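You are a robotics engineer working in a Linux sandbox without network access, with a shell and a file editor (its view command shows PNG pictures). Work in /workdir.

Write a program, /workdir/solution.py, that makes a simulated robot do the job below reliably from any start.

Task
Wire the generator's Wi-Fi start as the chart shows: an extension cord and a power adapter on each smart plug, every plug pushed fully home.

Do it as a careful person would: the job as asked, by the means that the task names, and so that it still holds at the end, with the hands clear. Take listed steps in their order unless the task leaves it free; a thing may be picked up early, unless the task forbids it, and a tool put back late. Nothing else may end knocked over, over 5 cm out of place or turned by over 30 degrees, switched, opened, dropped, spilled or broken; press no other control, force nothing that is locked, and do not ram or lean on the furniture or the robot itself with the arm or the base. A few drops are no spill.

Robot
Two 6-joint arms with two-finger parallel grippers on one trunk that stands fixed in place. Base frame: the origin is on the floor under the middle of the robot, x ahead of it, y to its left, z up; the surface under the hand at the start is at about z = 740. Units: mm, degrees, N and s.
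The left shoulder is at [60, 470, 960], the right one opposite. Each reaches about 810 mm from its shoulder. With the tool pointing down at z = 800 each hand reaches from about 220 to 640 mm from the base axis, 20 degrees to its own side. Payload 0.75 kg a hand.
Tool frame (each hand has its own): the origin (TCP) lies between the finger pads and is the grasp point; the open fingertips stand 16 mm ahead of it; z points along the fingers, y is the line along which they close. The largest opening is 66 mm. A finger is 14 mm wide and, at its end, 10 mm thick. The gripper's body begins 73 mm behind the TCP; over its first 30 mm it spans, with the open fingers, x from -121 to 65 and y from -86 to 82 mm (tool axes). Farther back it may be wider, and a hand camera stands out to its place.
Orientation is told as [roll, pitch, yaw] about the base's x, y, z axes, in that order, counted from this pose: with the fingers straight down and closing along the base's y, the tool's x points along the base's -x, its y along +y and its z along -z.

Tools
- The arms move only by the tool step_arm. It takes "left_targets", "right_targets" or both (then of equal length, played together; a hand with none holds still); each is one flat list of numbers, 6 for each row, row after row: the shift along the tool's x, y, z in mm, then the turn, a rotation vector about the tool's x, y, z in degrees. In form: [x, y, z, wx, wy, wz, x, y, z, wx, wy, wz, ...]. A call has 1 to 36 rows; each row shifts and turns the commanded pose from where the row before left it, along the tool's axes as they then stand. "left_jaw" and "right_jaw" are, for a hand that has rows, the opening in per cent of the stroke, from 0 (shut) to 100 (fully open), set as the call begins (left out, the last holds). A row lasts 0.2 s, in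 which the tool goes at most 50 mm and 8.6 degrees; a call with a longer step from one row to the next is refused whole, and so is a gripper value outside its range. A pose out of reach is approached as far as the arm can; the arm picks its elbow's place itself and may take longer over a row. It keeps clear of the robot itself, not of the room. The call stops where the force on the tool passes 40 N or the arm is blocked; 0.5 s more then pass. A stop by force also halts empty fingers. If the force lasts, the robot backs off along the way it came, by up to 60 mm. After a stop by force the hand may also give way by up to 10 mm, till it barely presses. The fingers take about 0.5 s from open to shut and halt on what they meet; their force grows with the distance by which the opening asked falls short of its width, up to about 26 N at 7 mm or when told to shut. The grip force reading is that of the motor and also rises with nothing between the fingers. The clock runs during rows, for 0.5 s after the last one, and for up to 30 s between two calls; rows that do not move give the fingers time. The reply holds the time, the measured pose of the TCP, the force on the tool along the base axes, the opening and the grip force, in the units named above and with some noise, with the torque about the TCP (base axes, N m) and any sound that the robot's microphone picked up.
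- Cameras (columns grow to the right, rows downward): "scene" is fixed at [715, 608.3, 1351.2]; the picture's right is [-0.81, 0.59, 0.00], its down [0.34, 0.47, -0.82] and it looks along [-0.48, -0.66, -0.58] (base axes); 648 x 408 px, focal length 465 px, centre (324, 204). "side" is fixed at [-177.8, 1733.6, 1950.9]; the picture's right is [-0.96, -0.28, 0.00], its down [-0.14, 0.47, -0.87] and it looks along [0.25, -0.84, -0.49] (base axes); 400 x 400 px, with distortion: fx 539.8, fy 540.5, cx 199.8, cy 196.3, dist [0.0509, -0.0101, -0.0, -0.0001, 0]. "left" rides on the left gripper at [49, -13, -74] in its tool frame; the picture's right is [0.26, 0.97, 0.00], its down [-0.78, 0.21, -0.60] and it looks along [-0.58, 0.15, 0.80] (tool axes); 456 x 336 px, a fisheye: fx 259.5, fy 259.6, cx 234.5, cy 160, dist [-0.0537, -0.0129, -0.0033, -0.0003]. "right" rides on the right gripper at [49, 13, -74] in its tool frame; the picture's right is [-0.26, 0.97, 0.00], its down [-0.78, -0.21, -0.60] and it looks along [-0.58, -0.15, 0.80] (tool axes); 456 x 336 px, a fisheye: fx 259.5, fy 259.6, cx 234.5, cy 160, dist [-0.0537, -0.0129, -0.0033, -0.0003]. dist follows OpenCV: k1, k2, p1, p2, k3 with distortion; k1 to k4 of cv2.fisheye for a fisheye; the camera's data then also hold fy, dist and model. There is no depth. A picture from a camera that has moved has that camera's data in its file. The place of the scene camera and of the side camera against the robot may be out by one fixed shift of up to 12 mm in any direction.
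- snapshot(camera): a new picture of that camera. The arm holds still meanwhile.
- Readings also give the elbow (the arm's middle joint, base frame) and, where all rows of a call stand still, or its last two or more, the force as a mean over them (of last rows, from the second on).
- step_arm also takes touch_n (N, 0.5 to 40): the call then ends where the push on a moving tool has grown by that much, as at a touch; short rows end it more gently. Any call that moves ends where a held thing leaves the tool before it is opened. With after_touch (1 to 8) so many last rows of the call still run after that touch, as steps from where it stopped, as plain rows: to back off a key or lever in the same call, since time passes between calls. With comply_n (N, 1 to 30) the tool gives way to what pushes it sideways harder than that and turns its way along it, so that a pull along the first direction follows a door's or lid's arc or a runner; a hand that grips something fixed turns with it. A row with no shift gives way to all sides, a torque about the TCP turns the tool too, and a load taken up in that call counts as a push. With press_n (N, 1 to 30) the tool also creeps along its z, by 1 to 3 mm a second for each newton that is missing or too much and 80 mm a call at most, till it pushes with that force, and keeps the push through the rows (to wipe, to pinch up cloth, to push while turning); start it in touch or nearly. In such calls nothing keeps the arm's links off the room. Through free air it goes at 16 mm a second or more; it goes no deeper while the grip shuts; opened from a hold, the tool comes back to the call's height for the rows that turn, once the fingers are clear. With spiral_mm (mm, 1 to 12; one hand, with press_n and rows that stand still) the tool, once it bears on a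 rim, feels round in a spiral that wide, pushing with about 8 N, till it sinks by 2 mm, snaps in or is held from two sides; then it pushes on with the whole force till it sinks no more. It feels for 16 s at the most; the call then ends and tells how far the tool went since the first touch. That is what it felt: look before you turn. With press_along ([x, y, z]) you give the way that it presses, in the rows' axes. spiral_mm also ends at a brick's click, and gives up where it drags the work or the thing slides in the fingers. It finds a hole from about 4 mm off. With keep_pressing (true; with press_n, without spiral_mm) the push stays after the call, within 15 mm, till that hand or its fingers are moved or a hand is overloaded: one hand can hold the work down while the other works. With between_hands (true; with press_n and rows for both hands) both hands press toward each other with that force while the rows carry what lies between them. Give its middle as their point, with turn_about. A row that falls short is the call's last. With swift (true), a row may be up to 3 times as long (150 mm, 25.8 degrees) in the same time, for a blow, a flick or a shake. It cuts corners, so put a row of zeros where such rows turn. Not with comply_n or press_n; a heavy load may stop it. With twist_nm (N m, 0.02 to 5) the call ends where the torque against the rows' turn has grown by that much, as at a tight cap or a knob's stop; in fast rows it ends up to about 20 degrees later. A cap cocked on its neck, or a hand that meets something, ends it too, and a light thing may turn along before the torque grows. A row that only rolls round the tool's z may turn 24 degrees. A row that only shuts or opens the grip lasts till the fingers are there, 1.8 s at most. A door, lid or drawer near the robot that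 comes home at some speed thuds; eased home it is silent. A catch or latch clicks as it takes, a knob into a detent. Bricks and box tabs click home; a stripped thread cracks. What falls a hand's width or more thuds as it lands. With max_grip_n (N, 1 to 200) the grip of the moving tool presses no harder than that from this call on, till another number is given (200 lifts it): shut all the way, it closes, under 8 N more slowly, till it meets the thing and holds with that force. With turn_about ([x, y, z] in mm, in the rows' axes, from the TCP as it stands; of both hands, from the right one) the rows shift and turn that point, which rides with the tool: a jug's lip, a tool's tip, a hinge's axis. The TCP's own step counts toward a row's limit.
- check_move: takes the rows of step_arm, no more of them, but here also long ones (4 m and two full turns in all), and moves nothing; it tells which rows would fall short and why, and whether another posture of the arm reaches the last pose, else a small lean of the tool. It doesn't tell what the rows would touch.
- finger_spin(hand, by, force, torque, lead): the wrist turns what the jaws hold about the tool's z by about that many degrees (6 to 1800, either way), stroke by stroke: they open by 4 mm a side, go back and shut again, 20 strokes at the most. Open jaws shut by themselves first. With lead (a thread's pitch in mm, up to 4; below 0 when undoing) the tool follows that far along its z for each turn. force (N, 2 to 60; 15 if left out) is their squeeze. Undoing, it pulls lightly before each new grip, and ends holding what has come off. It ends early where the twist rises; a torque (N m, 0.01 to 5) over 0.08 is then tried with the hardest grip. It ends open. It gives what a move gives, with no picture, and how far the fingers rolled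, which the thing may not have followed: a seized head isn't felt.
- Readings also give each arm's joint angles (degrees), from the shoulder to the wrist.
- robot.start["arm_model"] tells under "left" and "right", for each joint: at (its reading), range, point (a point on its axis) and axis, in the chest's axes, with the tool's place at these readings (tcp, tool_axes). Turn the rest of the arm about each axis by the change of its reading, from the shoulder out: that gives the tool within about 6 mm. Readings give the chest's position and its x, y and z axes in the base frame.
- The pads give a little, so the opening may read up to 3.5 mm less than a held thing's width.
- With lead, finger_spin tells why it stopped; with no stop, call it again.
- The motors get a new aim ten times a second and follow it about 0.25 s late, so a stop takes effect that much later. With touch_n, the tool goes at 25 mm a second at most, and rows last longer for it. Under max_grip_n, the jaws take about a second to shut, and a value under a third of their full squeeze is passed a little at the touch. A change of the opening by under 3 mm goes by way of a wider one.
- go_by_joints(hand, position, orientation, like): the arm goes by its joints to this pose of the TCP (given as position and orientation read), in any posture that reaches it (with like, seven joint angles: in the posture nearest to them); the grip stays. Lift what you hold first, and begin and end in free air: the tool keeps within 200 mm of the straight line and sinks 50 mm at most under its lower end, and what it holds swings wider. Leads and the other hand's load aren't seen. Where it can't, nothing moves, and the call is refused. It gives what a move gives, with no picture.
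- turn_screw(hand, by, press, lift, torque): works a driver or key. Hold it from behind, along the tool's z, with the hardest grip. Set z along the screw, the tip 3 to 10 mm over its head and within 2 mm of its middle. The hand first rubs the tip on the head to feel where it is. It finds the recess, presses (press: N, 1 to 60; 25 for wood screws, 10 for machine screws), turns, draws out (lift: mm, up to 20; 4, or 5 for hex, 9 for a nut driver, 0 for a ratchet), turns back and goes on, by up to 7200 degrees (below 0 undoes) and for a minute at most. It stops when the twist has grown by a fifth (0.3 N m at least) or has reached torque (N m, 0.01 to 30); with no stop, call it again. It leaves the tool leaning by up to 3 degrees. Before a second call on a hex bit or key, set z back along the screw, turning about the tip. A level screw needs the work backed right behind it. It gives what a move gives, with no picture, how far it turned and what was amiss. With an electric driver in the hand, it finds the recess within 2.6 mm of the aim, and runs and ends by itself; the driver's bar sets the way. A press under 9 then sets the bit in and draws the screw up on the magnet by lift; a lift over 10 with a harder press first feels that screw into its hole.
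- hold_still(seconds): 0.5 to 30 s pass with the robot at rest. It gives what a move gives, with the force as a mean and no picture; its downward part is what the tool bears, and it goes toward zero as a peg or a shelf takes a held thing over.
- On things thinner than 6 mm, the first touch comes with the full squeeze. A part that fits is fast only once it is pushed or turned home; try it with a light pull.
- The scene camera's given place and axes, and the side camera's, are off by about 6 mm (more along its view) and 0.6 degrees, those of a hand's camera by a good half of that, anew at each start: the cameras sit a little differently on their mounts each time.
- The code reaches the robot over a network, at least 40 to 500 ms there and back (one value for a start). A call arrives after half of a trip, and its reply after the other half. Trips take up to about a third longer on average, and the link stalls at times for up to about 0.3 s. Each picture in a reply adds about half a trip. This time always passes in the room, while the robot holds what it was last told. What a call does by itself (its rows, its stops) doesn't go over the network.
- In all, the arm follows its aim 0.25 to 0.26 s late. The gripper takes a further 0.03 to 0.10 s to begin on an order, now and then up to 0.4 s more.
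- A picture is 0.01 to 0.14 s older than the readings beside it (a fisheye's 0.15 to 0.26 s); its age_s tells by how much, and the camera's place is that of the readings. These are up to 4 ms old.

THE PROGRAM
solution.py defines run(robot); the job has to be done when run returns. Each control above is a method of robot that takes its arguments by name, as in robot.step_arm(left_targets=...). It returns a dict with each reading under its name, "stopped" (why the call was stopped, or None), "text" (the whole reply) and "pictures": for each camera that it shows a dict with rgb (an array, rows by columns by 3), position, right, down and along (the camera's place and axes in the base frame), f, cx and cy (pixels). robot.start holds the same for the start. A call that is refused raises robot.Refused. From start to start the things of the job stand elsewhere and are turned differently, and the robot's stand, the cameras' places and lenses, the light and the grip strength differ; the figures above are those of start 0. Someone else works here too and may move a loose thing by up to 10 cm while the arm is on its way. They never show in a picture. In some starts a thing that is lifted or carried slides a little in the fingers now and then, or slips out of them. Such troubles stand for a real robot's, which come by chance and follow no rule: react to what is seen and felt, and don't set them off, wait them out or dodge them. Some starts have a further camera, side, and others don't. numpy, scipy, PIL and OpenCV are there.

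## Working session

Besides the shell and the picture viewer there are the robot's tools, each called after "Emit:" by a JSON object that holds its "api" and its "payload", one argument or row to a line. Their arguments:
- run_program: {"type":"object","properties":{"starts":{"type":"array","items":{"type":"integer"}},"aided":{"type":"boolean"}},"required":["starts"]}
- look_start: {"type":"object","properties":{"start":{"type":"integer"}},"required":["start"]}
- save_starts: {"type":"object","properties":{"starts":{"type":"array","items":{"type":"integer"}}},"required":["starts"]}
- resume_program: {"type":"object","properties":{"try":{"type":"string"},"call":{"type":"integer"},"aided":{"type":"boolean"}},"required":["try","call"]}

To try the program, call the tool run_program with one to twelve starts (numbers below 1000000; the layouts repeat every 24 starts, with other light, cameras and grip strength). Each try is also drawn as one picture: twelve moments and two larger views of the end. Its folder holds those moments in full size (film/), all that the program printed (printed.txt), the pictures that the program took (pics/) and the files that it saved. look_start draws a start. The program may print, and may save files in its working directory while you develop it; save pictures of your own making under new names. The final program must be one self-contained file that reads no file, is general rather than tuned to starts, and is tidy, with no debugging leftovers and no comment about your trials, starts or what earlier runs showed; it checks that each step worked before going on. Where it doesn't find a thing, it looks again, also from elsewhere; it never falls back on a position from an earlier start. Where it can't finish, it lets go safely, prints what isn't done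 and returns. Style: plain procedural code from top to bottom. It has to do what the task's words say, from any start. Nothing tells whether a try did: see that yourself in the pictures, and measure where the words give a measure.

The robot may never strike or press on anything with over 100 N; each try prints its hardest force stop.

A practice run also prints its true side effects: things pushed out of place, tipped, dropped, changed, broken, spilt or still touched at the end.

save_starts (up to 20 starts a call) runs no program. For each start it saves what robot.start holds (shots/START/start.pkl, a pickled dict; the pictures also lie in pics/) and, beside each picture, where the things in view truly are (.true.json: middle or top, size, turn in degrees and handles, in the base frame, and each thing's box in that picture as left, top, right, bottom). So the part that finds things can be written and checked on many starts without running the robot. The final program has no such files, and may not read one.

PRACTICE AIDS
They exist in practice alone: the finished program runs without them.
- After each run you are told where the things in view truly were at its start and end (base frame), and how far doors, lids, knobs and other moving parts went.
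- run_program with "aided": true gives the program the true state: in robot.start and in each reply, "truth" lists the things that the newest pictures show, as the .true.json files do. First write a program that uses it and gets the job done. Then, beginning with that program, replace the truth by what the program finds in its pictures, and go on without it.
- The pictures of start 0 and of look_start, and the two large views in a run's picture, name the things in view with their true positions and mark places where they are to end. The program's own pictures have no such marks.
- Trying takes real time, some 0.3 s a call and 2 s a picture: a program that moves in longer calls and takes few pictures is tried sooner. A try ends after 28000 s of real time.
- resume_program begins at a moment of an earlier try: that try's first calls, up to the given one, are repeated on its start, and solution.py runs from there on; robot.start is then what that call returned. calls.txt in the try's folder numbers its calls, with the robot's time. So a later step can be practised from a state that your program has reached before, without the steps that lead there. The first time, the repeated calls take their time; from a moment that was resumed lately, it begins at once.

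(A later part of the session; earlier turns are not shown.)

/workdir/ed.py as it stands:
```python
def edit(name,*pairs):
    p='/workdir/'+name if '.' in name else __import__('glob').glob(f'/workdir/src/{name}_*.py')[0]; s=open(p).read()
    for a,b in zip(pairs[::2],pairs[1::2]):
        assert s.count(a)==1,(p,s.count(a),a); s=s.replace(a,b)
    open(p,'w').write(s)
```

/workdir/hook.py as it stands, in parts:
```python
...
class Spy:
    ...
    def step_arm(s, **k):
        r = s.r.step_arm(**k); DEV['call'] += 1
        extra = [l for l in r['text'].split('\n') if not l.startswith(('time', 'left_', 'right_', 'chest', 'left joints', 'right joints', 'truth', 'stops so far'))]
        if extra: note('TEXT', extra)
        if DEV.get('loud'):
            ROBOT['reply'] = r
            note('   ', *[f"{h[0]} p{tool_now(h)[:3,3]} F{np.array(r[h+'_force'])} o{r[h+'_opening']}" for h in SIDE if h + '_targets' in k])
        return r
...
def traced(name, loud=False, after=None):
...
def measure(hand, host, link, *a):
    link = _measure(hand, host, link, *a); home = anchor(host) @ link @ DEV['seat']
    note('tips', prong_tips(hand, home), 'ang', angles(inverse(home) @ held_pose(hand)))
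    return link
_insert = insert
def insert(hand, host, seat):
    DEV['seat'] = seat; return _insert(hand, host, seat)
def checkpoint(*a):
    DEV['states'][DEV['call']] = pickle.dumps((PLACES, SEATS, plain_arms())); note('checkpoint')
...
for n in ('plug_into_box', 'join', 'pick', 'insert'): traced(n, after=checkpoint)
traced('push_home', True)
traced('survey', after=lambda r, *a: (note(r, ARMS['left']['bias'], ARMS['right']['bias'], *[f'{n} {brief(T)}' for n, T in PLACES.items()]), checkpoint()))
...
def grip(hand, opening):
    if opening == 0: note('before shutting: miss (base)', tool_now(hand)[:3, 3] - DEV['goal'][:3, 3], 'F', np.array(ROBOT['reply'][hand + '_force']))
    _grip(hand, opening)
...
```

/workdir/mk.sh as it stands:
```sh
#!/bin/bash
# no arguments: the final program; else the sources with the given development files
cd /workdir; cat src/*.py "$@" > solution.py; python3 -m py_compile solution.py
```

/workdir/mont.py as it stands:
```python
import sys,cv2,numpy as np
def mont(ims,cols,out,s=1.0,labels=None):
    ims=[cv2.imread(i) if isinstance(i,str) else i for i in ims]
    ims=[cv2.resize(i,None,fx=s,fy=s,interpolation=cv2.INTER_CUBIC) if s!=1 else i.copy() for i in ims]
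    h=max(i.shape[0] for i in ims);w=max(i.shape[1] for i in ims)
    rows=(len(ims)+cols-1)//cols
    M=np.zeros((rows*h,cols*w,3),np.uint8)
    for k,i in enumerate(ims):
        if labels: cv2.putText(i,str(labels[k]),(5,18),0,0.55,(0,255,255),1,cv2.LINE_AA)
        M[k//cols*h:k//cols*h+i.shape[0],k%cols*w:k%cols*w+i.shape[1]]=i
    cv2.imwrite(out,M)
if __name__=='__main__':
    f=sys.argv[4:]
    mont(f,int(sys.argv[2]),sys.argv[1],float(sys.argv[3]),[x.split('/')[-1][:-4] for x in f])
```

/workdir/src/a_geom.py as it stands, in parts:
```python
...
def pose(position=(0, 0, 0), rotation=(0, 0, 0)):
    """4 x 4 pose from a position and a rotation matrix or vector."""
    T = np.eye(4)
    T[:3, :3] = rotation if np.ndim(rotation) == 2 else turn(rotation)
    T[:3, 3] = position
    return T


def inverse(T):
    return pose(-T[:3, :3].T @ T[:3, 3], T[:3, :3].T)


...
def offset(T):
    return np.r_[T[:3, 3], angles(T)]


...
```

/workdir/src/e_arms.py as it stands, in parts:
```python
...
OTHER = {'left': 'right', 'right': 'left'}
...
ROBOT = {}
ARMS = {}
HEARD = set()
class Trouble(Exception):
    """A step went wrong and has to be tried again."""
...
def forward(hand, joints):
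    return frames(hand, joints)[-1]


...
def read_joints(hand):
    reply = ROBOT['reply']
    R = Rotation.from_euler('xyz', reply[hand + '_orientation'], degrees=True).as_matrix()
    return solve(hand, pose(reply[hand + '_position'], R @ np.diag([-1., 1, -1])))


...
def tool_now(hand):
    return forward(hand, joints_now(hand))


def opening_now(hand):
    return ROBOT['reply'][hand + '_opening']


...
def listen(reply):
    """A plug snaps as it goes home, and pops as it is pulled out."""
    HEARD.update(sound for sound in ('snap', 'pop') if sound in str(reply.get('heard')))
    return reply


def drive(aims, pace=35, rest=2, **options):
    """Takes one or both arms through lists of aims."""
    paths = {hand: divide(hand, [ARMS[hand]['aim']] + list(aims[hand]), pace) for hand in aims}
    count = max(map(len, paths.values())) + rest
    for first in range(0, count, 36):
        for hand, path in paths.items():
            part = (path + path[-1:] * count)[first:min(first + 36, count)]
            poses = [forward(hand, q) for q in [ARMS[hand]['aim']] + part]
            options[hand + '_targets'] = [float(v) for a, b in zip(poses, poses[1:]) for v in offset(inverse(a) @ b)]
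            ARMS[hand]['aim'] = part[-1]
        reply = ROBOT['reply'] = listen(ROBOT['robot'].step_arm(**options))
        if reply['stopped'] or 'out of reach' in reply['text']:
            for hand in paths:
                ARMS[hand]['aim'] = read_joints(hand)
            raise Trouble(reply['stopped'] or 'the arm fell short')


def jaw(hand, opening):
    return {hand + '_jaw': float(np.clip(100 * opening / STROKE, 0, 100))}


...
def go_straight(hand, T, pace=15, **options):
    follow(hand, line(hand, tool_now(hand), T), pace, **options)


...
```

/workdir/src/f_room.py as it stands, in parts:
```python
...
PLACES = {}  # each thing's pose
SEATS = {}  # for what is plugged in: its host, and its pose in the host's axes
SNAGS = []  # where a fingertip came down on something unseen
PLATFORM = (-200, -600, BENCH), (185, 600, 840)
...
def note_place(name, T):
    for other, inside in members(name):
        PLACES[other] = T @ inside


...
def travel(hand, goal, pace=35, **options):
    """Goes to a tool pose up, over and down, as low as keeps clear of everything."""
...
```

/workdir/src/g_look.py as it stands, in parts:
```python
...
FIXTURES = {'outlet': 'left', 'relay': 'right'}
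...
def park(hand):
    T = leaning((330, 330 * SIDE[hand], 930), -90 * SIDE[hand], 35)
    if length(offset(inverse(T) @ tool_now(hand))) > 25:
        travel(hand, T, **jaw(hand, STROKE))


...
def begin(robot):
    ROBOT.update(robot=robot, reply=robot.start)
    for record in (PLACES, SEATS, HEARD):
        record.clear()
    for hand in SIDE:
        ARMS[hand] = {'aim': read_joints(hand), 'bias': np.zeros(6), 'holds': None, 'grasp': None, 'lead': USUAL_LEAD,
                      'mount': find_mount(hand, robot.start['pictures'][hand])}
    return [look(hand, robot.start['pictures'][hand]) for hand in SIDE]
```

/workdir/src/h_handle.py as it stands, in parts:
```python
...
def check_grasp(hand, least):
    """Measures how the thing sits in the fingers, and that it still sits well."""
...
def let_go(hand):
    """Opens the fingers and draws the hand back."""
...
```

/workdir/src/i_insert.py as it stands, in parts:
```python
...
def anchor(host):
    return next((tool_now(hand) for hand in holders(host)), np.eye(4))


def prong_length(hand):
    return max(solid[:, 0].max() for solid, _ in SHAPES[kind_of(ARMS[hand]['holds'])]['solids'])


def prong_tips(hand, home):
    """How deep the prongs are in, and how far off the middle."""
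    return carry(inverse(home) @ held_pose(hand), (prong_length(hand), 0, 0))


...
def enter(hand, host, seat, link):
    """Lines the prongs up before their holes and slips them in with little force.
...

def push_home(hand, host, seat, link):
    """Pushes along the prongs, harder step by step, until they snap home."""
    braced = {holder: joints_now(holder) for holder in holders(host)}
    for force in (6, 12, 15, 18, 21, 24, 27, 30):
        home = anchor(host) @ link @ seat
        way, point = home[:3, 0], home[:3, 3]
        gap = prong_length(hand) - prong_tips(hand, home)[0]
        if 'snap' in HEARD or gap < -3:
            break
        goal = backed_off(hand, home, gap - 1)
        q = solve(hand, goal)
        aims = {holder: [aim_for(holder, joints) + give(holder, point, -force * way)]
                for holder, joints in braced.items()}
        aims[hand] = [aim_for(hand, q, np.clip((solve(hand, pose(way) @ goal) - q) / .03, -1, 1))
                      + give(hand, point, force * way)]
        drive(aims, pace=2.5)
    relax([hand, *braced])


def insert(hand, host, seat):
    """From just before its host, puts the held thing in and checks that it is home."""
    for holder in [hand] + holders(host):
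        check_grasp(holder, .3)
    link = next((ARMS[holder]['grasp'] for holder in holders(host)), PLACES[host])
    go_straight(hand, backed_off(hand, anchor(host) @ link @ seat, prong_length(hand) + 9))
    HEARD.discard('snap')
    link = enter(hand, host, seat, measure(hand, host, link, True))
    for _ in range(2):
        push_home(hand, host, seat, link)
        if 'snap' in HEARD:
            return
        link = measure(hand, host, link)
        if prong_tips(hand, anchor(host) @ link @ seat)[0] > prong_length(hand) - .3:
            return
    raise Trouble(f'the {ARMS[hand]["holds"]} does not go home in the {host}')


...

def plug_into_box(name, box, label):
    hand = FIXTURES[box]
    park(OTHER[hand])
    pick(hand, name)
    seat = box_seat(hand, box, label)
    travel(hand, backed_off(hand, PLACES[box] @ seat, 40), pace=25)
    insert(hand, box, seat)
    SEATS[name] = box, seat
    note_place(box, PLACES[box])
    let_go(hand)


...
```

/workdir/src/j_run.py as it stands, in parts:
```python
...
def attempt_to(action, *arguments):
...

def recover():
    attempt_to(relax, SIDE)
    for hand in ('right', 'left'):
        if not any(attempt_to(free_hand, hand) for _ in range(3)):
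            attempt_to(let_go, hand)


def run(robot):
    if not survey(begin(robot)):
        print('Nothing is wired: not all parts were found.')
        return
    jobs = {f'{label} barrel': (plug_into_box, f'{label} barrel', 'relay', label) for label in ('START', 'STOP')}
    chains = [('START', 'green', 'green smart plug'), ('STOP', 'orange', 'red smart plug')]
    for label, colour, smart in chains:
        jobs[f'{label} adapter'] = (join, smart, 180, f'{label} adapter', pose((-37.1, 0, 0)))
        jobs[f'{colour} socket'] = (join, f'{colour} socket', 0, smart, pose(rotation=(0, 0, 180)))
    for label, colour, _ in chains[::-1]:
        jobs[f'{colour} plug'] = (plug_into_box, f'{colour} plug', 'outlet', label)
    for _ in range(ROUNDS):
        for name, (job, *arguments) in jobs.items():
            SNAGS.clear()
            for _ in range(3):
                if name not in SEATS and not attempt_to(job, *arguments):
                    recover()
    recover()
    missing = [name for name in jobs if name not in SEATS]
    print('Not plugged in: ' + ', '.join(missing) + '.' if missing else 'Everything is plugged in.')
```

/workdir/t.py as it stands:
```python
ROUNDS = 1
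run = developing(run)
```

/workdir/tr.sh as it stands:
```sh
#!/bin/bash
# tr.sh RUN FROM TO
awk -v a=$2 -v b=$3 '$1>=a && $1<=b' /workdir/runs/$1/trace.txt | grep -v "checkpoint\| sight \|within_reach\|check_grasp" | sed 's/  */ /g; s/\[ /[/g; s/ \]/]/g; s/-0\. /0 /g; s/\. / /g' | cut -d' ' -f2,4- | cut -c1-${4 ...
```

```bash
cd /workdir; python3 - <<'E'
from ed import edit
edit('e',
"""        for hand, path in paths.items():
            part = (path + path[-1:] * count)[first:min(first + 36, count)]
            poses = [forward(hand, q) for q in [ARMS[hand]['aim']] + part]
            options[hand + '_targets'] = [float(v) for a, b in zip(poses, poses[1:]) for v in offset(inverse(a) @ b)]
            ARMS[hand]['aim'] = part[-1]
        reply = ROBOT['reply'] = listen(ROBOT['robot'].step_arm(**options))
        if reply['stopped'] or 'out of reach' in reply['text']:
            for hand in paths:
                ARMS[hand]['aim'] = read_joints(hand)
            raise Trouble(reply['stopped'] or 'the arm fell short')
""","""        parts = {hand: (path + path[-1:] * count)[first:min(first + 36, count)] for hand, path in paths.items()}
        for hand, part in parts.items():
            poses = [forward(hand, q) for q in [ARMS[hand]['aim']] + part]
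            options[hand + '_targets'] = [float(v) for a, b in zip(poses, poses[1:]) for v in offset(inverse(a) @ b)]
        try:
            reply = ROBOT['reply'] = listen(ROBOT['robot'].step_arm(**options))
        except ROBOT['robot'].Refused as refusal:
            raise Trouble(f'a move was refused ({refusal})')
        failure = reply['stopped'] or 'out of reach' in reply['text'] and 'the arm fell short'
        for hand, part in parts.items():
            ARMS[hand]['aim'] = read_joints(hand) if failure else part[-1]
        if failure:
            raise Trouble(failure)
""")
edit('f',"SNAGS = []","RELEASES = {}  # for a plug in a box: the tool's pose and its grasp as it let go\nSNAGS = []")
edit('i',
"""def push_home(hand, host, seat, link):
    \"\"\"Pushes along the prongs, harder step by step, until they snap home.\"\"\"
""","""def push(hand, host, seat, link):
    \"\"\"Pushes along the prongs, harder step by step, until they snap home.\"\"\"
""",
"""def insert(hand, host, seat):
    \"\"\"From just before its host, puts the held thing in and checks that it is home.\"\"\"
""","""def push_home(hand, host, seat, link):
    \"\"\"Pushes until the held thing is heard or seen to be home.\"\"\"
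    for _ in range(2):
        push(hand, host, seat, link)
        if 'snap' in HEARD:
            return
        link = measure(hand, host, link)
        if prong_tips(hand, anchor(host) @ link @ seat)[0] > prong_length(hand) - .3:
            return
    raise Trouble(f'the {ARMS[hand]["holds"]} does not go home in the {host}')


def insert(hand, host, seat):
    \"\"\"From just before its host, puts the held thing in.\"\"\"
""",
"""    link = enter(hand, host, seat, measure(hand, host, link, True))
    for _ in range(2):
        push_home(hand, host, seat, link)
        if 'snap' in HEARD:
            return
        link = measure(hand, host, link)
        if prong_tips(hand, anchor(host) @ link @ seat)[0] > prong_length(hand) - .3:
            return
    raise Trouble(f'the {ARMS[hand]["holds"]} does not go home in the {host}')
""","""    push_home(hand, host, seat, enter(hand, host, seat, measure(hand, host, link, True)))
""",
"""def plug_into_box(name, box, label):""","""def leave_in_box(hand, box, seat):
    arm = ARMS[hand]
    SEATS[arm['holds']] = box, seat
    RELEASES[arm['holds']] = tool_now(hand), {key: arm[key] for key in ('holds', 'grasp', 'hold')}
    note_place(box, PLACES[box])
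    let_go(hand)


def plug_into_box(name, box, label):""",
"""    SEATS[name] = box, seat
    note_place(box, PLACES[box])
    let_go(hand)
""","""    leave_in_box(hand, box, seat)


def check_plug(name):
    \"\"\"Takes hold of a plug in a box again, and pushes it home if it has come up. If it is gone, so is its seat.\"\"\"
    (box, seat), (T, holding) = SEATS[name], RELEASES[name]
    hand = FIXTURES[box]
    park(OTHER[hand])
    travel(hand, T @ pose((0, 0, -45)), **jaw(hand, holding['hold'].width + 16))
    go_straight(hand, T, pace=8)
    grip(hand, 0)
    del SEATS[name]
    if opening_now(hand) < holding['hold'].width * .6:
        raise Trouble(f'the {name} has come out of the {box}')
    ARMS[hand].update(holding)
    check_grasp(hand, .3)
    HEARD.discard('snap')
    link = measure(hand, box, PLACES[box], True)
    if prong_tips(hand, link @ seat)[0] < prong_length(hand) - 1:
        push_home(hand, box, seat, link)
    leave_in_box(hand, box, seat)
""")
edit('j',"""def run(robot):""","""def check_plugs():
    \"\"\"If a plug was heard to come out, goes over those in the boxes.\"\"\"
    if 'pop' in HEARD:
        HEARD.discard('pop')
        for name in [name for name in RELEASES if name in SEATS]:
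            if not attempt_to(check_plug, name):
                recover()


def run(robot):""",
"""                    recover()
    recover()
""","""                    recover()
        check_plugs()
    recover()
""")
edit('hook.py',"traced('push_home', True)","traced('push', True); traced('check_plug')")
edit('g',"for record in (PLACES, SEATS, HEARD):","for record in (PLACES, SEATS, RELEASES, HEARD):")
E
sed -i 's/^ROUNDS = 1/ROUNDS = 2/' t.py; ./mk.sh hook.py t.py; cat > sm.sh <<'E'
#!/bin/bash
# summary of a run's traces
for d in /workdir/runs/$1_start*; do echo "== $(basename $d) $(tail -1 $d/trace.txt | sed 's/  */ /g') | $(grep -c 'heard: snap' $d/trace.txt) snaps | $(tail -1 $d/printed.txt | cut -c1-120)"; grep "TROUBLE\|heard: pop\|heard: thud" $d/trace.txt | sed 's/  */ /g; s/TROUBLE //' | cut -d' ' -f2,4- | cut -c1-80 | head -${2:-8}; done
E
chmod +x sm.sh
```

```text
(no output)
```

Emit:
{"api": "run_program", "payload": {
  "starts": [31,32,33,35,36,37]
}}

```text
start 31: the program ran to its end; ended at 1898 s after 901 calls; force stops 1, the hardest at 40 N; side effects: none; picture: runs/029_start31/film.png
truly, at the start (base frame, mm): short orange extension cord middle [497.0, 77.0, 749.0]; short orange cord socket middle [520.0, -22.0, 750.0], turned 158.0 degrees; short orange cord plug middle [573.0, -51.0, 750.0], turned 159.0 degrees; short green extension cord middle [372.0, 163.0, 745.0]; short green cord socket middle [272.0, 47.0, 750.0], turned 150.0 degrees; short green cord plug middle [320.0, 11.0, 750.0], turned 150.0 degrees; adapter lead middle [447.0, -414.0, 743.0]; power adapter middle [449.0, -244.0, 755.0], turned -3.0 degrees; barrel plug middle [513.0, -245.0, 746.0], turned -3.0 degrees; adapter lead middle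 [242.0, -466.0, 741.0]; power adapter middle [292.0, -298.0, 755.0], turned -27.0 degrees; barrel plug middle [350.0, -325.0, 746.0], turned -27.0 degrees; green taped smart plug middle [346.0, -77.0, 755.0], turned -171.0 degrees; red taped smart plug middle [468.0, -105.0, 755.0], turned 149.0 degrees
truly, at the end (base frame, mm): short orange extension cord middle [537.0, 308.0, 823.0]; short orange cord socket middle [514.0, 248.0, 757.0], turned 117.0 degrees; short orange cord plug middle [548.0, 181.0, 797.0], turned 90.0 degrees; short green extension cord middle [562.0, 104.0, 790.0]; short green cord socket middle [393.0, -1.0, 755.0], turned 111.0 degrees; short green cord plug middle [547.0, 119.0, 797.0], turned 90.0 degrees; adapter lead middle [474.0, -85.0, 769.0]; power adapter middle [444.0, 212.0, 755.0], turned -63.0 degrees; barrel plug middle [550.0, -339.0, 792.0], turned 74.0 degrees; adapter lead middle [373.0, -275.0, 756.0]; power adapter middle [319.0, -30.0, 755.0], turned -69.0 degrees; barrel plug middle [550.0, -401.0, 792.0], turned 133.0 degrees; red taped smart plug middle [479.0, 235.0, 756.0], turned 117.0 degrees; green taped smart plug middle [357.0, -10.0, 755.0], turned 111.0 degrees
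Trouble: the orange plug is not seen at the outlet.
Trouble: the orange plug does not go home in the outlet.
Trouble: stopped in row 5 (left hand): the force on the tool passed its limit at 40 N (the readings are from after the stop); the commanded pose is now the measured one.
Trouble: stopped in row 6 (left hand): the arm was blocked; the commanded pose is now the measured one.
Trouble: the orange plug is out of reach.
Trouble: the green plug is not seen at the outlet.
Trouble: something is in the way at the green plug.
Trouble: the orange plug does not enter the outlet.
Trouble: the orange plug does not enter the outlet.
Everything is plugged in.

start 32: the program ran to its end; ended at 1336 s after 523 calls; force stops 0; side effects: none; picture: runs/029_start32/film.png
truly, at the start (base frame, mm): short orange extension cord middle [485.0, 265.0, 745.0]; short orange cord socket middle [483.0, 112.0, 750.0], turned -169.0 degrees; short orange cord plug middle [543.0, 116.0, 750.0], turned -169.0 degrees; short green extension cord middle [271.0, 313.0, 744.0]; short green cord socket middle [330.0, 172.0, 750.0], turned -146.0 degrees; short green cord plug middle [384.0, 199.0, 750.0], turned -146.0 degrees; adapter lead middle [511.0, -272.0, 743.0]; power adapter middle [548.0, -108.0, 755.0], turned -16.0 degrees; barrel plug middle [610.0, -124.0, 746.0], turned -16.0 degrees; adapter lead middle [329.0, -429.0, 743.0]; power adapter middle [311.0, -255.0, 755.0], turned -5.0 degrees; barrel plug middle [375.0, -257.0, 746.0], turned -5.0 degrees; green taped smart plug middle [482.0, 33.0, 755.0], turned -178.0 degrees; red taped smart plug middle [580.0, -7.0, 755.0], turned 164.0 degrees
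truly, at the end (base frame, mm): short orange extension cord middle [523.0, 334.0, 808.0]; short orange cord socket middle [480.0, 159.0, 755.0], turned 169.0 degrees; short orange cord plug middle [598.0, 281.0, 797.0], turned 91.0 degrees; short green extension cord middle [584.0, 285.0, 928.0]; short green cord socket middle [540.0, 275.0, 770.0], turned 94.0 degrees; short green cord plug middle [597.0, 219.0, 796.0], turned 89.0 degrees; adapter lead middle [460.0, -177.0, 758.0]; power adapter middle [465.0, 81.0, 755.0], turned -11.0 degrees; barrel plug middle [600.0, -239.0, 791.0], turned 75.0 degrees; adapter lead middle [492.0, -343.0, 758.0]; power adapter middle [450.0, -129.0, 755.0], turned -3.0 degrees; barrel plug middle [600.0, -301.0, 791.0], turned 150.0 degrees; red taped smart plug middle [468.0, 123.0, 755.0], turned 169.0 degrees; green taped smart plug middle [447.0, -87.0, 755.0], turned 177.0 degrees
Trouble: the green socket is not where it was.
Trouble: the green socket is not where it was.
Trouble: the green socket is not where it was.
Trouble: the green socket is not where it was.
Trouble: the green socket is not where it was.
Trouble: the green socket is not where it was.
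Not plugged in: green socket.

start 33: the program ran to its end; ended at 1668 s after 744 calls; force stops 1, the hardest at 42 N; side effects: none; picture: runs/029_start33/film.png
truly, at the start (base frame, mm): short orange extension cord middle [329.0, 220.0, 744.0]; short orange cord socket middle [374.0, 74.0, 750.0], turned -152.0 degrees; short orange cord plug middle [430.0, 96.0, 750.0], turned -152.0 degrees; short green extension cord middle [332.0, 131.0, 755.0]; short green cord socket middle [286.0, -11.0, 750.0], turned 172.0 degrees; short green cord plug middle [344.0, -28.0, 750.0], turned 172.0 degrees; adapter lead middle [489.0, -323.0, 743.0]; power adapter middle [523.0, -179.0, 755.0], turned 6.0 degrees; barrel plug middle [587.0, -170.0, 746.0], turned 6.0 degrees; adapter lead middle [263.0, -470.0, 743.0]; power adapter middle [311.0, -302.0, 755.0], turned -27.0 degrees; barrel plug middle [369.0, -328.0, 746.0], turned -27.0 degrees; green taped smart plug middle [362.0, -116.0, 755.0], turned 167.0 degrees; red taped smart plug middle [500.0, -97.0, 755.0], turned 178.0 degrees
truly, at the end (base frame, mm): short orange extension cord middle [491.0, 260.0, 815.0]; short orange cord socket middle [440.0, 101.0, 755.0], turned 173.0 degrees; short orange cord plug middle [548.0, 182.0, 797.0], turned 90.0 degrees; short green extension cord middle [442.0, 90.0, 794.0]; short green cord socket middle [327.0, -64.0, 755.0], turned 159.0 degrees; short green cord plug middle [547.0, 119.0, 797.0], turned 90.0 degrees; adapter lead middle [414.0, -230.0, 756.0]; power adapter middle [430.0, 23.0, 755.0], turned -7.0 degrees; barrel plug middle [550.0, -339.0, 791.0], turned 60.0 degrees; adapter lead middle [383.0, -372.0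, 755.0]; power adapter middle [298.0, -138.0, 755.0], turned -21.0 degrees; barrel plug middle [550.0, -401.0, 791.0], turned 150.0 degrees; green taped smart plug middle [309.0, -97.0, 755.0], turned 159.0 degrees; red taped smart plug middle [430.0, 65.0, 755.0], turned 172.0 degrees
Trouble: the STOP barrel has shifted in the fingers.
Trouble: something is in the way at the red smart plug.
Trouble: something is in the way at the orange socket.
Trouble: something is in the way at the green plug.
Trouble: stopped in row 2 (left hand): the force on the tool passed its limit at 42 N (the readings are from after the stop); the commanded pose is now the measured one.
Trouble: the green plug is out of reach.
Trouble: stopped in row 7 (left hand): the arm was blocked; the commanded pose is now the measured one.
Everything is plugged in.

start 35: the program ran to its end; ended at 2089 s after 824 calls; force stops 6, the hardest at 48 N; side effects: none; picture: runs/029_start35/film.png
truly, at the start (base frame, mm): short orange extension cord middle [422.0, 247.0, 747.0]; short orange cord socket middle [479.0, 106.0, 751.0], turned -147.0 degrees; short orange cord plug middle [530.0, 129.0, 750.0], turned -147.0 degrees; short green extension cord middle [391.0, 127.0, 745.0]; short green cord socket middle [302.0, 5.0, 750.0], turned 158.0 degrees; short green cord plug middle [354.0, -32.0, 750.0], turned 155.0 degrees; adapter lead middle [510.0, -468.0, 743.0]; power adapter middle [462.0, -300.0, 755.0], turned 5.0 degrees; barrel plug middle [526.0, -291.0, 746.0], turned 5.0 degrees; adapter lead middle [400.0, -328.0, 743.0]; power adapter middle [392.0, -195.0, 755.0], turned 37.0 degrees; barrel plug middle [441.0, -154.0, 746.0], turned 37.0 degrees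; green taped smart plug middle [456.0, -81.0, 755.0], turned 178.0 degrees; red taped smart plug middle [540.0, -66.0, 755.0], turned -175.0 degrees
truly, at the end (base frame, mm): short orange extension cord middle [625.0, 112.0, 816.0]; short orange cord socket middle [540.0, 52.0, 757.0], turned 176.0 degrees; short orange cord plug middle [597.0, 232.0, 798.0], turned 90.0 degrees; short green extension cord middle [551.0, 277.0, 795.0]; short green cord socket middle [448.0, 135.0, 755.0], turned 154.0 degrees; short green cord plug middle [596.0, 172.0, 804.0], turned 90.0 degrees; adapter lead middle [539.0, -276.0, 770.0]; power adapter middle [535.0, -27.0, 755.0], turned -4.0 degrees; barrel plug middle [600.0, -289.0, 791.0], turned 75.0 degrees; adapter lead middle [464.0, -223.0, 760.0]; power adapter middle [414.0, 64.0, 755.0], turned -26.0 degrees; barrel plug middle [600.0, -351.0, 792.0], turned 135.0 degrees; green taped smart plug middle [428.0, 104.0, 755.0], turned 154.0 degrees; red taped smart plug middle [532.0, 15.0, 756.0], turned 176.0 degrees
Trouble: something is in the way at the START barrel.
Trouble: the orange plug does not go home in the outlet.
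Trouble: stopped in row 4 (left hand): the force on the tool passed its limit at 41 N (the readings are from after the stop); the commanded pose is now the measured one.
Trouble: stopped in row 4 (left hand): the force on the tool passed its limit at 46 N (the readings are from after the stop); the commanded pose is now the measured one.
Trouble: stopped in row 5 (left hand): the force on the tool passed its limit at 40 N (the readings are from after the stop); the commanded pose is now the measured one.
Trouble: the orange plug is out of reach.
Trouble: the orange plug is nowhere to be seen.
Trouble: something is in the way at the green plug.
Trouble: the green plug is not seen at the outlet.
Trouble: stopped in row 3 (left hand): the force on the tool passed its limit at 48 N (the readings are from after the stop); the commanded pose is now the measured one.
Trouble: stopped in row 4 (left hand): the force on the tool passed its limit at 46 N (the readings are from after the stop); the commanded pose is now the measured one.
Trouble: stopped in row 4 (left hand): the force on the tool passed its limit at 44 N (the readings are from after the stop); the commanded pose is now the measured one.
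Trouble: the arm fell short.
Trouble: the orange plug is nowhere to be seen.
Trouble: the orange plug is nowhere to be seen.
Trouble: the orange plug is nowhere to be seen.
Trouble: the hand does not settle over the green plug.
Trouble: the arm fell short.
Trouble: the green plug is out of reach.
Not plugged in: orange plug, green plug.

start 36: the program ran to its end; ended at 1036 s after 474 calls; force stops 0; side effects: none; picture: runs/029_start36/film.png
truly, at the start (base frame, mm): short orange extension cord middle [457.0, 276.0, 745.0]; short orange cord socket middle [427.0, 132.0, 750.0], turned 173.0 degrees; short orange cord plug middle [485.0, 117.0, 750.0], turned 173.0 degrees; short green extension cord middle [339.0, 312.0, 745.0]; short green cord socket middle [272.0, 175.0, 750.0], turned 165.0 degrees; short green cord plug middle [328.0, 152.0, 750.0], turned 165.0 degrees; adapter lead middle [454.0, -273.0, 743.0]; power adapter middle [436.0, -115.0, 755.0], turned 16.0 degrees; barrel plug middle [497.0, -95.0, 746.0], turned 16.0 degrees; adapter lead middle [240.0, -427.0, 740.0]; power adapter middle [301.0, -263.0, 755.0], turned -31.0 degrees; barrel plug middle [357.0, -294.0, 746.0], turned -31.0 degrees; green taped smart plug middle [350.0, -23.0, 755.0], turned 174.0 degrees; red taped smart plug middle [500.0, 11.0, 755.0], turned -178.0 degrees
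truly, at the end (base frame, mm): short orange extension cord middle [458.0, 325.0, 814.0]; short orange cord socket middle [432.0, 150.0, 755.0], turned 171.0 degrees; short orange cord plug middle [547.0, 281.0, 798.0], turned 90.0 degrees; short green extension cord middle [456.0, 280.0, 818.0]; short green cord socket middle [362.0, 121.0, 755.0], turned 154.0 degrees; short green cord plug middle [547.0, 219.0, 797.0], turned 90.0 degrees; adapter lead middle [458.0, -202.0, 763.0]; power adapter middle [420.0, 71.0, 755.0], turned -9.0 degrees; barrel plug middle [550.0, -239.0, 792.0], turned 74.0 degrees; adapter lead middle [393.0, -218.0, 755.0]; power adapter middle [327.0, 50.0, 755.0], turned -26.0 degrees; barrel plug middle [550.0, -301.0, 791.0], turned 150.0 degrees; red taped smart plug middle [422.0, 114.0, 755.0], turned 171.0 degrees; green taped smart plug middle [341.0, 90.0, 756.0], turned 154.0 degrees
Trouble: something is in the way at the orange plug.
Everything is plugged in.

start 37: the program ran to its end; ended at 1898 s after 854 calls; force stops 3, the hardest at 42 N; side effects: none; picture: runs/029_start37/film.png
truly, at the start (base frame, mm): short orange extension cord middle [504.0, 298.0, 747.0]; short orange cord socket middle [457.0, 157.0, 750.0], turned 168.0 degrees; short orange cord plug middle [515.0, 137.0, 750.0], turned 168.0 degrees; short green extension cord middle [421.0, 265.0, 745.0]; short green cord socket middle [313.0, 157.0, 750.0], turned 146.0 degrees; short green cord plug middle [358.0, 118.0, 750.0], turned 146.0 degrees; adapter lead middle [499.0, -277.0, 743.0]; power adapter middle [495.0, -108.0, 755.0], turned 0.0 degrees; barrel plug middle [559.0, -105.0, 746.0], turned 0.0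 degrees; adapter lead middle [327.0, -389.0, 743.0]; power adapter middle [355.0, -216.0, 755.0], turned -20.0 degrees; barrel plug middle [416.0, -236.0, 746.0], turned -20.0 degrees; green taped smart plug middle [390.0, -2.0, 755.0], turned 178.0 degrees; red taped smart plug middle [582.0, 5.0, 755.0], turned 155.0 degrees
truly, at the end (base frame, mm): short orange extension cord middle [564.0, 200.0, 842.0]; short orange cord socket middle [528.0, 222.0, 758.0], turned 30.0 degrees; short orange cord plug middle [598.0, 281.0, 800.0], turned 90.0 degrees; short green extension cord middle [530.0, 303.0, 829.0]; short green cord socket middle [410.0, 173.0, 757.0], turned 141.0 degrees; short green cord plug middle [599.0, 219.0, 797.0], turned 90.0 degrees; adapter lead middle [527.0, 43.0, 780.0]; power adapter middle [489.0, 291.0, 755.0], turned -150.0 degrees; barrel plug middle [600.0, -239.0, 791.0], turned -13.0 degrees; adapter lead middle [424.0, -150.0, 763.0]; power adapter middle [360.0, 112.0, 756.0], turned -39.0 degrees; barrel plug middle [600.0, -300.0, 792.0], turned 150.0 degrees; green taped smart plug middle [383.0, 148.0, 757.0], turned 141.0 degrees; red taped smart plug middle [514.0, 257.0, 756.0], turned 30.0 degrees
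Trouble: the STOP adapter does not enter the red smart plug.
Trouble: the orange plug is not seen at the outlet.
Trouble: stopped in row 5 (left hand): the force on the tool passed its limit at 42 N (the readings are from after the stop); the commanded pose is now the measured one.
Trouble: stopped in row 5 (left hand): the force on the tool passed its limit at 40 N (the readings are from after the stop); the commanded pose is now the measured one.
Trouble: stopped in row 5 (left hand): the force on the tool passed its limit at 40 N (the readings are from after the stop); the commanded pose is now the measured one.
Trouble: the orange plug is not seen in the fingers.
Trouble: the orange plug is nowhere to be seen.
Trouble: the STOP barrel has come out of the relay.
Trouble: the orange plug is nowhere to be seen.
Trouble: the orange plug is nowhere to be seen.
Trouble: the orange plug is nowhere to be seen.
Not plugged in: orange plug.
```

```bash
cd /workdir; ./sm.sh 029 12
```

```text
== 029_start31  901 1898 end: real 2382 s, cpu 304 s, mem 249 | 8 snaps | Everything is plugged in.
370 the orange plug is not seen at the outlet
424 the orange plug does not go home in the outlet
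427 stopped in row 5 (left hand): the force on the tool passed its limit at 40 N
429 stopped in row 6 (left hand): the arm was blocked; the commanded pose is now
493 the orange plug is out of reach
528 the green plug is not seen at the outlet
547 something is in the way at the green plug
741 the orange plug does not enter the outlet
846 the orange plug does not enter the outlet
== 029_start32  523 1336 end: real 1631 s, cpu 239 s, mem 251 | 7 snaps | Not plugged in: green socket.
191 the green socket is not where it was
223 the green socket is not where it was
255 the green socket is not where it was
495 the green socket is not where it was
507 the green socket is not where it was
517 the green socket is not where it was
== 029_start33  744 1668 end: real 2146 s, cpu 291 s, mem 248 | 8 snaps | Everything is plugged in.
54 the STOP barrel has shifted in the fingers
239 something is in the way at the red smart plug
382 something is in the way at the orange socket
566 something is in the way at the green plug
591 stopped in row 2 (left hand): the force on the tool passed its limit at 42 N
649 the green plug is out of reach
743 stopped in row 7 (left hand): the arm was blocked; the commanded pose is now
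== 029_start35  824 2089 end: real 2449 s, cpu 456 s, mem 251 | 6 snaps | Not plugged in: orange plug, green plug.
26 something is in the way at the START barrel
483 the orange plug does not go home in the outlet
491 the orange plug is out of reach
556 the orange plug is nowhere to be seen
590 something is in the way at the green plug
647 the green plug is not seen at the outlet
650 stopped in row 3 (left hand): the force on the tool passed its limit at 48 N
663 the arm fell short
705 the orange plug is nowhere to be seen
746 the orange plug is nowhere to be seen
787 the orange plug is nowhere to be seen
808 the hand does not settle over the green plug
== 029_start36  474 1036 end: real 1398 s, cpu 200 s, mem 251 | 8 snaps | Everything is plugged in.
339 something is in the way at the orange plug
== 029_start37  854 1898 end: real 2499 s, cpu 397 s, mem 249 | 8 snaps | Not plugged in: orange plug.
309 the STOP adapter does not enter the red smart plug
557 the orange plug is not seen at the outlet
579 the orange plug is not seen in the fingers
582 TEXT ['heard: pop']
627 the orange plug is nowhere to be seen
675 the STOP barrel has come out of the relay
770 the orange plug is nowhere to be seen
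811 the orange plug is nowhere to be seen
852 the orange plug is nowhere to be seen
```

```bash
cd /workdir; ./tr.sh 029_start31 345 430 130 | grep -v "run_up\| l p\|park"
```

```text
346 TEXT ['heard: snap']
347 let_go left
349 glance left orange plug [505.4 5.7 750.4]
350 lay_down right
350 put_down right [438 -11 756.]/79
352 let_go right
354 plug_into_box orange plug outlet STOP
355 pick left orange plug
355 find left orange plug
355 glance left orange plug [505.8 18.7 750.5] 0 200
357 take left orange plug G((-14, 0) f0 s0 t29) True
359 fit m0.96 sh1.00 d [-0.3 0.1 1.3 0.2 -0.7 0.2]
361 fit m0.95 sh1.00 d [-0.2 0.4 1.2 0.2 0.2 0.]
362 before shutting: miss (base) [-0.4 0.6 0.2] F [-5.7 3.9 3.5]
364 opening 25.6
365 fit m0.89 sh0.78 d [0.4 -0.1 0.9 -0.2 -0.1 -0.1]
365 pads [-15.5 0.1 1.] lean 29
367 insert left outlet [0 31 0.]/180
368 fit m0.36 sh0.79 d [0.4 -1.1 -0.3 0 0.1 -1.]
368 pads [-16 0.9 1.4] lean 29
370 fit m0.28 sh0.59 d [-1.5 0.4 -2.7 0.9 1.4 1.1]
370 pair [0.36, 0.28] dX [-1.5 1.3 -2.6 0.7 1.4 0.4] slip [0 0.5 0 0 -0.1 -0.]
370 TROUBLE the orange plug is not seen at the outlet
370 recover
372 lay_down left
372 put_down left [491 262 750.]/20
374 let_go left
378 plug_into_box orange plug outlet STOP
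378 pick left orange plug
378 find left orange plug
378 glance left orange plug [477.6 256.7 750.7] 0 200
380 take left orange plug G((-14, 0) f0 s0 t35) True
382 fit m0.89 sh1.00 d [-0.5 1.6 1.2 -2.5 2.4 1.8]
384 fit m0.88 sh1.00 d [-0.8 -0.2 2.7 0.2 4 0.1]
386 fit m0.93 sh1.00 d [-0.9 0.4 2.5 0.2 2.9 -0.2]
387 before shutting: miss (base) [-0.9 -1.8 0.1] F [-0.3 -0.7 0.7]
389 opening 26.2
390 fit m0.86 sh0.80 d [1.4 0.3 3.5 -0.4 0.8 0.5]
390 pads [-16.9 -0.1 -1.7] lean 36
391 insert left outlet [0 31 0.]/180
392 fit m0.31 sh0.80 d [0.1 -0.3 -0.1 -0.1 -0.1 -0.5]
392 pads [-16.9 0.1 -1.5] lean 36
394 fit m0.46 sh0.60 d [1.2 0.5 0.4 -1.5 5.9 0.6]
394 pair [0.37, 0.69] dX [1.4 0.5 -0.1 -1.9 6.9 0.3] slip [-0.1 0.1 0.1 0 -0.3 0.1]
394 tips [-10.9 3.9 3.] ang [0.8 7.1 -1.8]
394 enter left outlet [0 31 0.]/180 [553 154 779.]/1
396 pair [0.55, 0.72] dX [0.1 -0.4 0.1 0 -0.1 -0.2] slip [0 0 0.1 0 0 0.]
396 tips [-3.4 3.5 2.8] ang [0.3 -0.1 -0.1]
398 pair [0.59, 0.72] dX [0 0.2 0 0 0.1 0.] slip [0 0 0 0 0 0.]
398 tips [-1.7 0.8 1.3] ang [0.3 0 0.2]
400 pair [0.59, 0.72] dX [0 0.1 -0.3 0 0 0.] slip [0 0 0 0 0 -0.]
400 tips [-1.5 -0.8 1.4] ang [0.1 -0.2 -0.1]
402 pair [0.59, 0.72] dX [0 -0.2 0.3 -0.1 0 -0.1] slip [0 0 0 0 0 0.]
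402 tips [-1.5 -0.2 0.5] ang [0 -0.1 0.1]
404 pair [0.61, 0.7] dX [0.2 -0.1 -0.3 0.1 0 0.1] slip [-0.1 0 0 0 0 -0.]
404 tips [2.8 0.3 0.2] ang [-0.1 0.2 0.2]
404 push left outlet [0 31 0.]/180 [554 153 779.]/0
414 pair [0.53, 0.61] dX [0 0 0.1 0.1 0.1 0.2] slip [-0.1 0 -0.1 0 0 0.1]
414 tips [12.2 0.2 0.5] ang [0.2 0.2 0.3]
414 push left outlet [0 31 0.]/180 [554 153 779.]/1
424 pair [0.51, 0.6] dX [-0.1 0 -0.1 0.1 0 -0.] slip [0 0 -0.1 0 0 0.1]
424 tips [12 0.3 0.1] ang [-0.2 0.4 0.4]
424 TROUBLE the orange plug does not go home in the outlet
424 recover
426 lay_down left
426 put_down left [477 262 750.]/-165
427 TEXT ['stopped in row 5 (left hand): the force on the tool passed its limit at 40 N (the readings are from after the stop); th
427 TROUBLE stopped in row 5 (left hand): the force on the tool passed its limit at 40 N (the readings are from after the stop); t
428 lay_down left
428 put_down left [471 265 750.]/-171
429 TEXT ['stopped in row 6 (left hand): the arm was blocked; the commanded pose is now the measured one']
429 TROUBLE stopped in row 6 (left hand): the arm was blocked; the commanded pose is now the measured one
430 lay_down left
430 put_down left [471 270 750.]/-179
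```

```bash
cd /workdir; ./tr.sh 029_start31 405 423 130 | grep " l p" | cut -c1-60 | tr '\n' ';'; python3 show.py 029_start31 '[365,368,370,392,394,402,404,414]' 1.6 '(90,0,375,260)'
```

```text
405 l p[548.1 184 811.7] F[-2.1 0.4 7.3] o25.8;406 l p[547.9 184.3 808.6] F[2.5 -0.9 9.4] o25.8;407 l p[548.2 184.2 805.8] F[-2.3 1.2 14.3] o25.8;408 l p[548.2 184.4 805.5] F[0.8 -1.2 17.1] o25.8;409 l p[548.1 184.6 805.] F[1.1 -1.5 19.] o25.8;410 l p[548.1 184.6 804.9] F[0.6 -0.7 22.] o25.7;411 l p[548 184.7 804.6] F[2.7 -2 21.4] o25.7;412 l p[548.1 184.4 804.5] F[4.1 -1.1 23.1] o25.7;413 l p[547.9 184.2 803.7] F[-0.7 -0.5 -0.6] o25.7;415 l p[548 184.1 803.6] F[-6.4 1.5 9.8] o25.7;416 l p[548.1 184 803.6] F[-5.1 2.7 16.4] o25.7;417 l p[548.2 184 803.5] F[-1.7 0 16.3] o25.7;418 l p[548.1 184 803.5] F[-0.5 0.7 17.8] o25.7;419 l p[548.2 184.1 803.5] F[-0.1 -0.3 20.8] o25.7;420 l p[548.1 184.1 803.4] F[1.2 -2.5 23.8] o25.7;421 l p[548.2 184.2 803.4] F[1.4 -0.5 25.5] o25.6;422 l p[548.1 184.2 803.4] F[2.2 -2.2 27.4] o25.6;423 l p[548 184 803.8] F[-4.4 1.2 3.2] o25.6;
```

View /workdir/v/a.png

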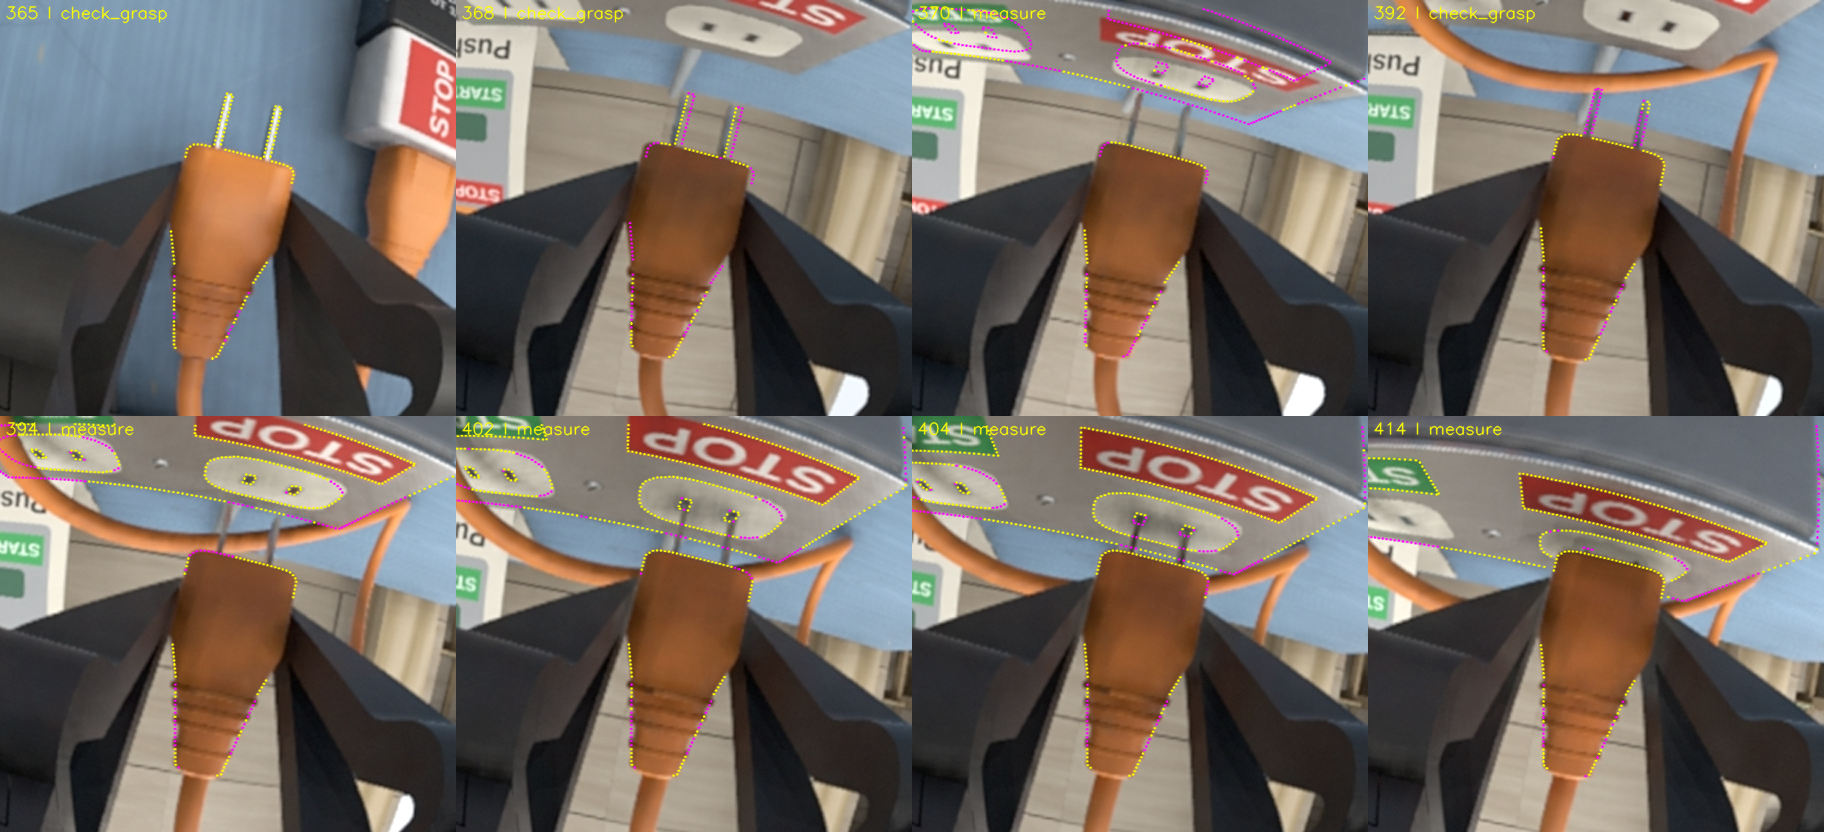

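```bash
cd /workdir; cat > s19.py <<'E'
import re,glob,sys,numpy as np
np.set_printoptions(precision=1,suppress=True,linewidth=200)
R={}
for f in sorted(glob.glob('runs/'+sys.argv[1]+'*/trace.txt')):
    cur=None
    for l in open(f):
        w=l.split()
        if w[2] in('push','push_home'): cur=[w[4],[],False,f[5:16]+':'+w[0],w[3][0]]; R.setdefault('outlet' if w[4]=='outlet' else 'relay' if w[4]=='relay' else w[5],[]).append(cur); continue
        if cur and 'snap' in l: cur[2]=True
        if cur and w[2] in 'lr' and 'F[' in l and not cur[2]:
            F=[np.array(x.split(),float) for x in re.findall(r'F\[(.*?)\]',l)]; cur[1].append(np.mean([np.linalg.norm(x) for x in F]))
        if w[2] in('pair','let_go'): cur=None
for k,v in R.items():
    print(k,'snapped after',sorted(int(max(c[1]+[0])) for c in v if c[2]),'failed',[(c[3],int(max(c[1]))) for c in v if not c[2]])
E
python3 s19.py '02[3-9]'; ./tr.sh 029_start35 440 483 130 | grep "pads\|tips\|TROUBLE\|insert\|take\|opening" | tr '\n' ';'; echo; ./tr.sh 029_start37 520 582 130 | grep "pads\|tips\|TROUBLE\|insert\|take\|opening\|pair\|fit" | tr '\n' ';'
```

```text
relay snapped after [8, 8, 8, 9, 9, 9, 9, 9, 9, 9, 9, 9, 9, 10, 10, 10, 10, 10, 10, 10, 10, 10, 10, 10, 10, 10, 11, 11, 11, 11, 11, 11, 12, 13] failed []
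socket snapped after [17, 17, 18, 18, 18, 18, 18, 19, 19, 19, 19, 19, 20, 20, 20, 20, 20, 21, 21, 21, 21, 22, 22, 24, 26] failed []
smart snapped after [17, 17, 18, 18, 19, 19, 19, 19, 19, 20, 20, 20, 21, 21, 21, 21, 21, 21, 21, 22, 22, 22, 22, 22, 22] failed []
outlet snapped after [12, 14, 15, 15, 15, 15, 16, 16, 17, 17, 17, 18, 19, 19, 19, 19, 21, 22, 23, 23, 24] failed [('028_start12:628', 23), ('028_start12:638', 22), ('028_start12:679', 22), ('028_start13:692', 28), ('028_start13:702', 27), ('028_start13:712', 26), ('028_start4/:509', 23), ('028_start5/:428', 22), ('028_start8/:632', 23), ('028_start8/:697', 23), ('029_start31:404', 23), ('029_start31:414', 27), ('029_start31:624', 25), ('029_start31:881', 22), ('029_start32:415', 22), ('029_start32:457', 23), ('029_start35:463', 23), ('029_start35:473', 24), ('029_start35:637', 25), ('029_start36:406', 25), ('029_start36:453', 22), ('029_start37:547', 21)]
441 take left orange plug G((-14, 0) f0 s0 t35) True;448 opening 25.7;449 pads [-15.8 0.1 4.] lean 35;450 insert left outlet [0 31 0.]/180;451 pads [-15.8 0.2 4.4] lean 34;453 tips [-5.4 0.9 1.5] ang [-0.3 -0.2 0.2];455 tips [-0.3 2.4 5.] ang [0.4 -0.9 0.2];457 tips [-0.2 0.1 1.9] ang [0 -0.3 0.3];459 tips [-2.1 -0.1 1.5] ang [0.2 0 -0.1];461 tips [1 0 -0.7] ang [-0.1 0.4 0.2];463 tips [3 0 -0.8] ang [0 0.4 0.2];473 tips [10.9 0 -0.5] ang [-0.2 0.2 0.7];483 tips [13.1 0.1 0.1] ang [0.5 0.4 1.3];483 TROUBLE the orange plug does not go home in the outlet;
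521 pair [0.71, 0.7] dX [-0.3 -0.2 -0.1 0 0 -0.1] slip [0 0 -0.1 0 0 0.];521 tips [-0.5 0.3 0.8] ang [0.1 -0.2 -0.1];523 pair [0.71, 0.69] dX [-0.1 0.1 0.1 0 0 -0.] slip [0 0 0 0 0 0.];523 tips [0.5 0.2 -1.1] ang [-0.1 0.3 0.];525 pair [0.7, 0.7] dX [0.5 0.2 0.2 0 0.1 0.1] slip [0.1 0.1 0.4 0 0 0.];525 tips [0.1 -0.4 -0.1] ang [0 -0.1 0.1];527 pair [0.69, 0.7] dX [0.2 0.1 0.1 0 0.1 -0.] slip [0 0 0.1 0 0 0.];527 tips [0.3 -0.1 -0.5] ang [-0.2 0.3 0.3];529 pair [0.69, 0.7] dX [-0.1 -0.1 0 0.1 -0.1 0.1] slip [0 0 0 0 0 0.];529 tips [-0.3 -0.7 0.2] ang [0 0 -0.2];531 pair [0.69, 0.7] dX [-0.1 0.1 0.2 0 0.1 -0.] slip [0 0.1 0 0 0 0.];531 tips [-3.5 1.2 1.3] ang [0.2 0.1 0.3];533 pair [0.69, 0.7] dX [0.1 -0.1 -0.2 0 -0.1 -0.] slip [0 0 0 0 0 0.];533 tips [-3.2 0.7 2.2] ang [0 0.1 0.2];535 pair [0.68, 0.7] dX [0 0.1 0 0.1 0.1 0.1] slip [0 0 0 0 0 0.];535 tips [0.4 0.3 0.6] ang [0 0.6 0.];537 pair [0.68, 0.72] dX [0 0 0.1 0 0 -0.1] slip [0 0 0 0 0 -0.];537 tips [-1.4 -0.3 1.] ang [0 -0.2 -0.3];539 pair [0.69, 0.7] dX [0 -0.3 -0.1 0 0 0.] slip [0 0 0.1 0 0 -0.];539 tips [-2 0 0.2] ang [0.1 0 -0.1];541 pair [0.67, 0.7] dX [0.2 0.2 -0.2 0 0.1 -0.] slip [0 0 -0.1 0 0 0.];541 tips [0.1 0.4 -0.7] ang [-0.2 0.5 0.3];543 pair [0.68, 0.71] dX [-0.4 0 0.2 0 -0.1 0.] slip [0 0 0 0 0 -0.];543 tips [-1.3 -1.2 -1.] ang [-0.4 0.3 -0.1];545 pair [0.69, 0.7] dX [0 0.1 0.1 0 0 -0.1] slip [0 0 0 0 0 -0.];545 tips [-2.2 0.8 0.9] ang [0.1 0 0.2];547 pair [0.71, 0.69] dX [0 -0.1 -0.2 0 0 0.] slip [0 0 0.1 0 0 0.];547 tips [3.6 0.4 0.6] ang [0 0.2 0.1];557 pair [0.56, 0.28] dX [-0.5 -0.9 -1.5 1 0.5 0.2] slip [-0.2 0 0 0 0 -0.];557 TROUBLE the orange plug is not seen at the outlet;565 take left orange plug G((-14, 0) f0 s0 t35) True;567 fit m0.65 sh1.00 d [-2.2 0.1 4.6 5.1 1.5 6.5];569 fit m0.63 sh1.00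 d [-1 1.2 3.1 -1 0.4 -0.3];571 fit m0.63 sh1.00 d [-0.3 -0.1 2.5 1.5 0.8 0.8];573 fit m0.62 sh1.00 d [-0.4 0.8 2.7 -0.2 -0.1 0.1];576 opening 26.0;577 fit m0.53 sh0.78 d [-1 -0.4 0.9 -0.1 -0.5 -0.8];577 pads [-14.4 0.2 1.3] lean 35;578 insert left outlet [0 31 0.]/180;579 fit m0.11 sh0.79 d [2.4 0.5 -0.5 0 -0.2 -0.1];579 TROUBLE the orange plug is not seen in the fingers;
```

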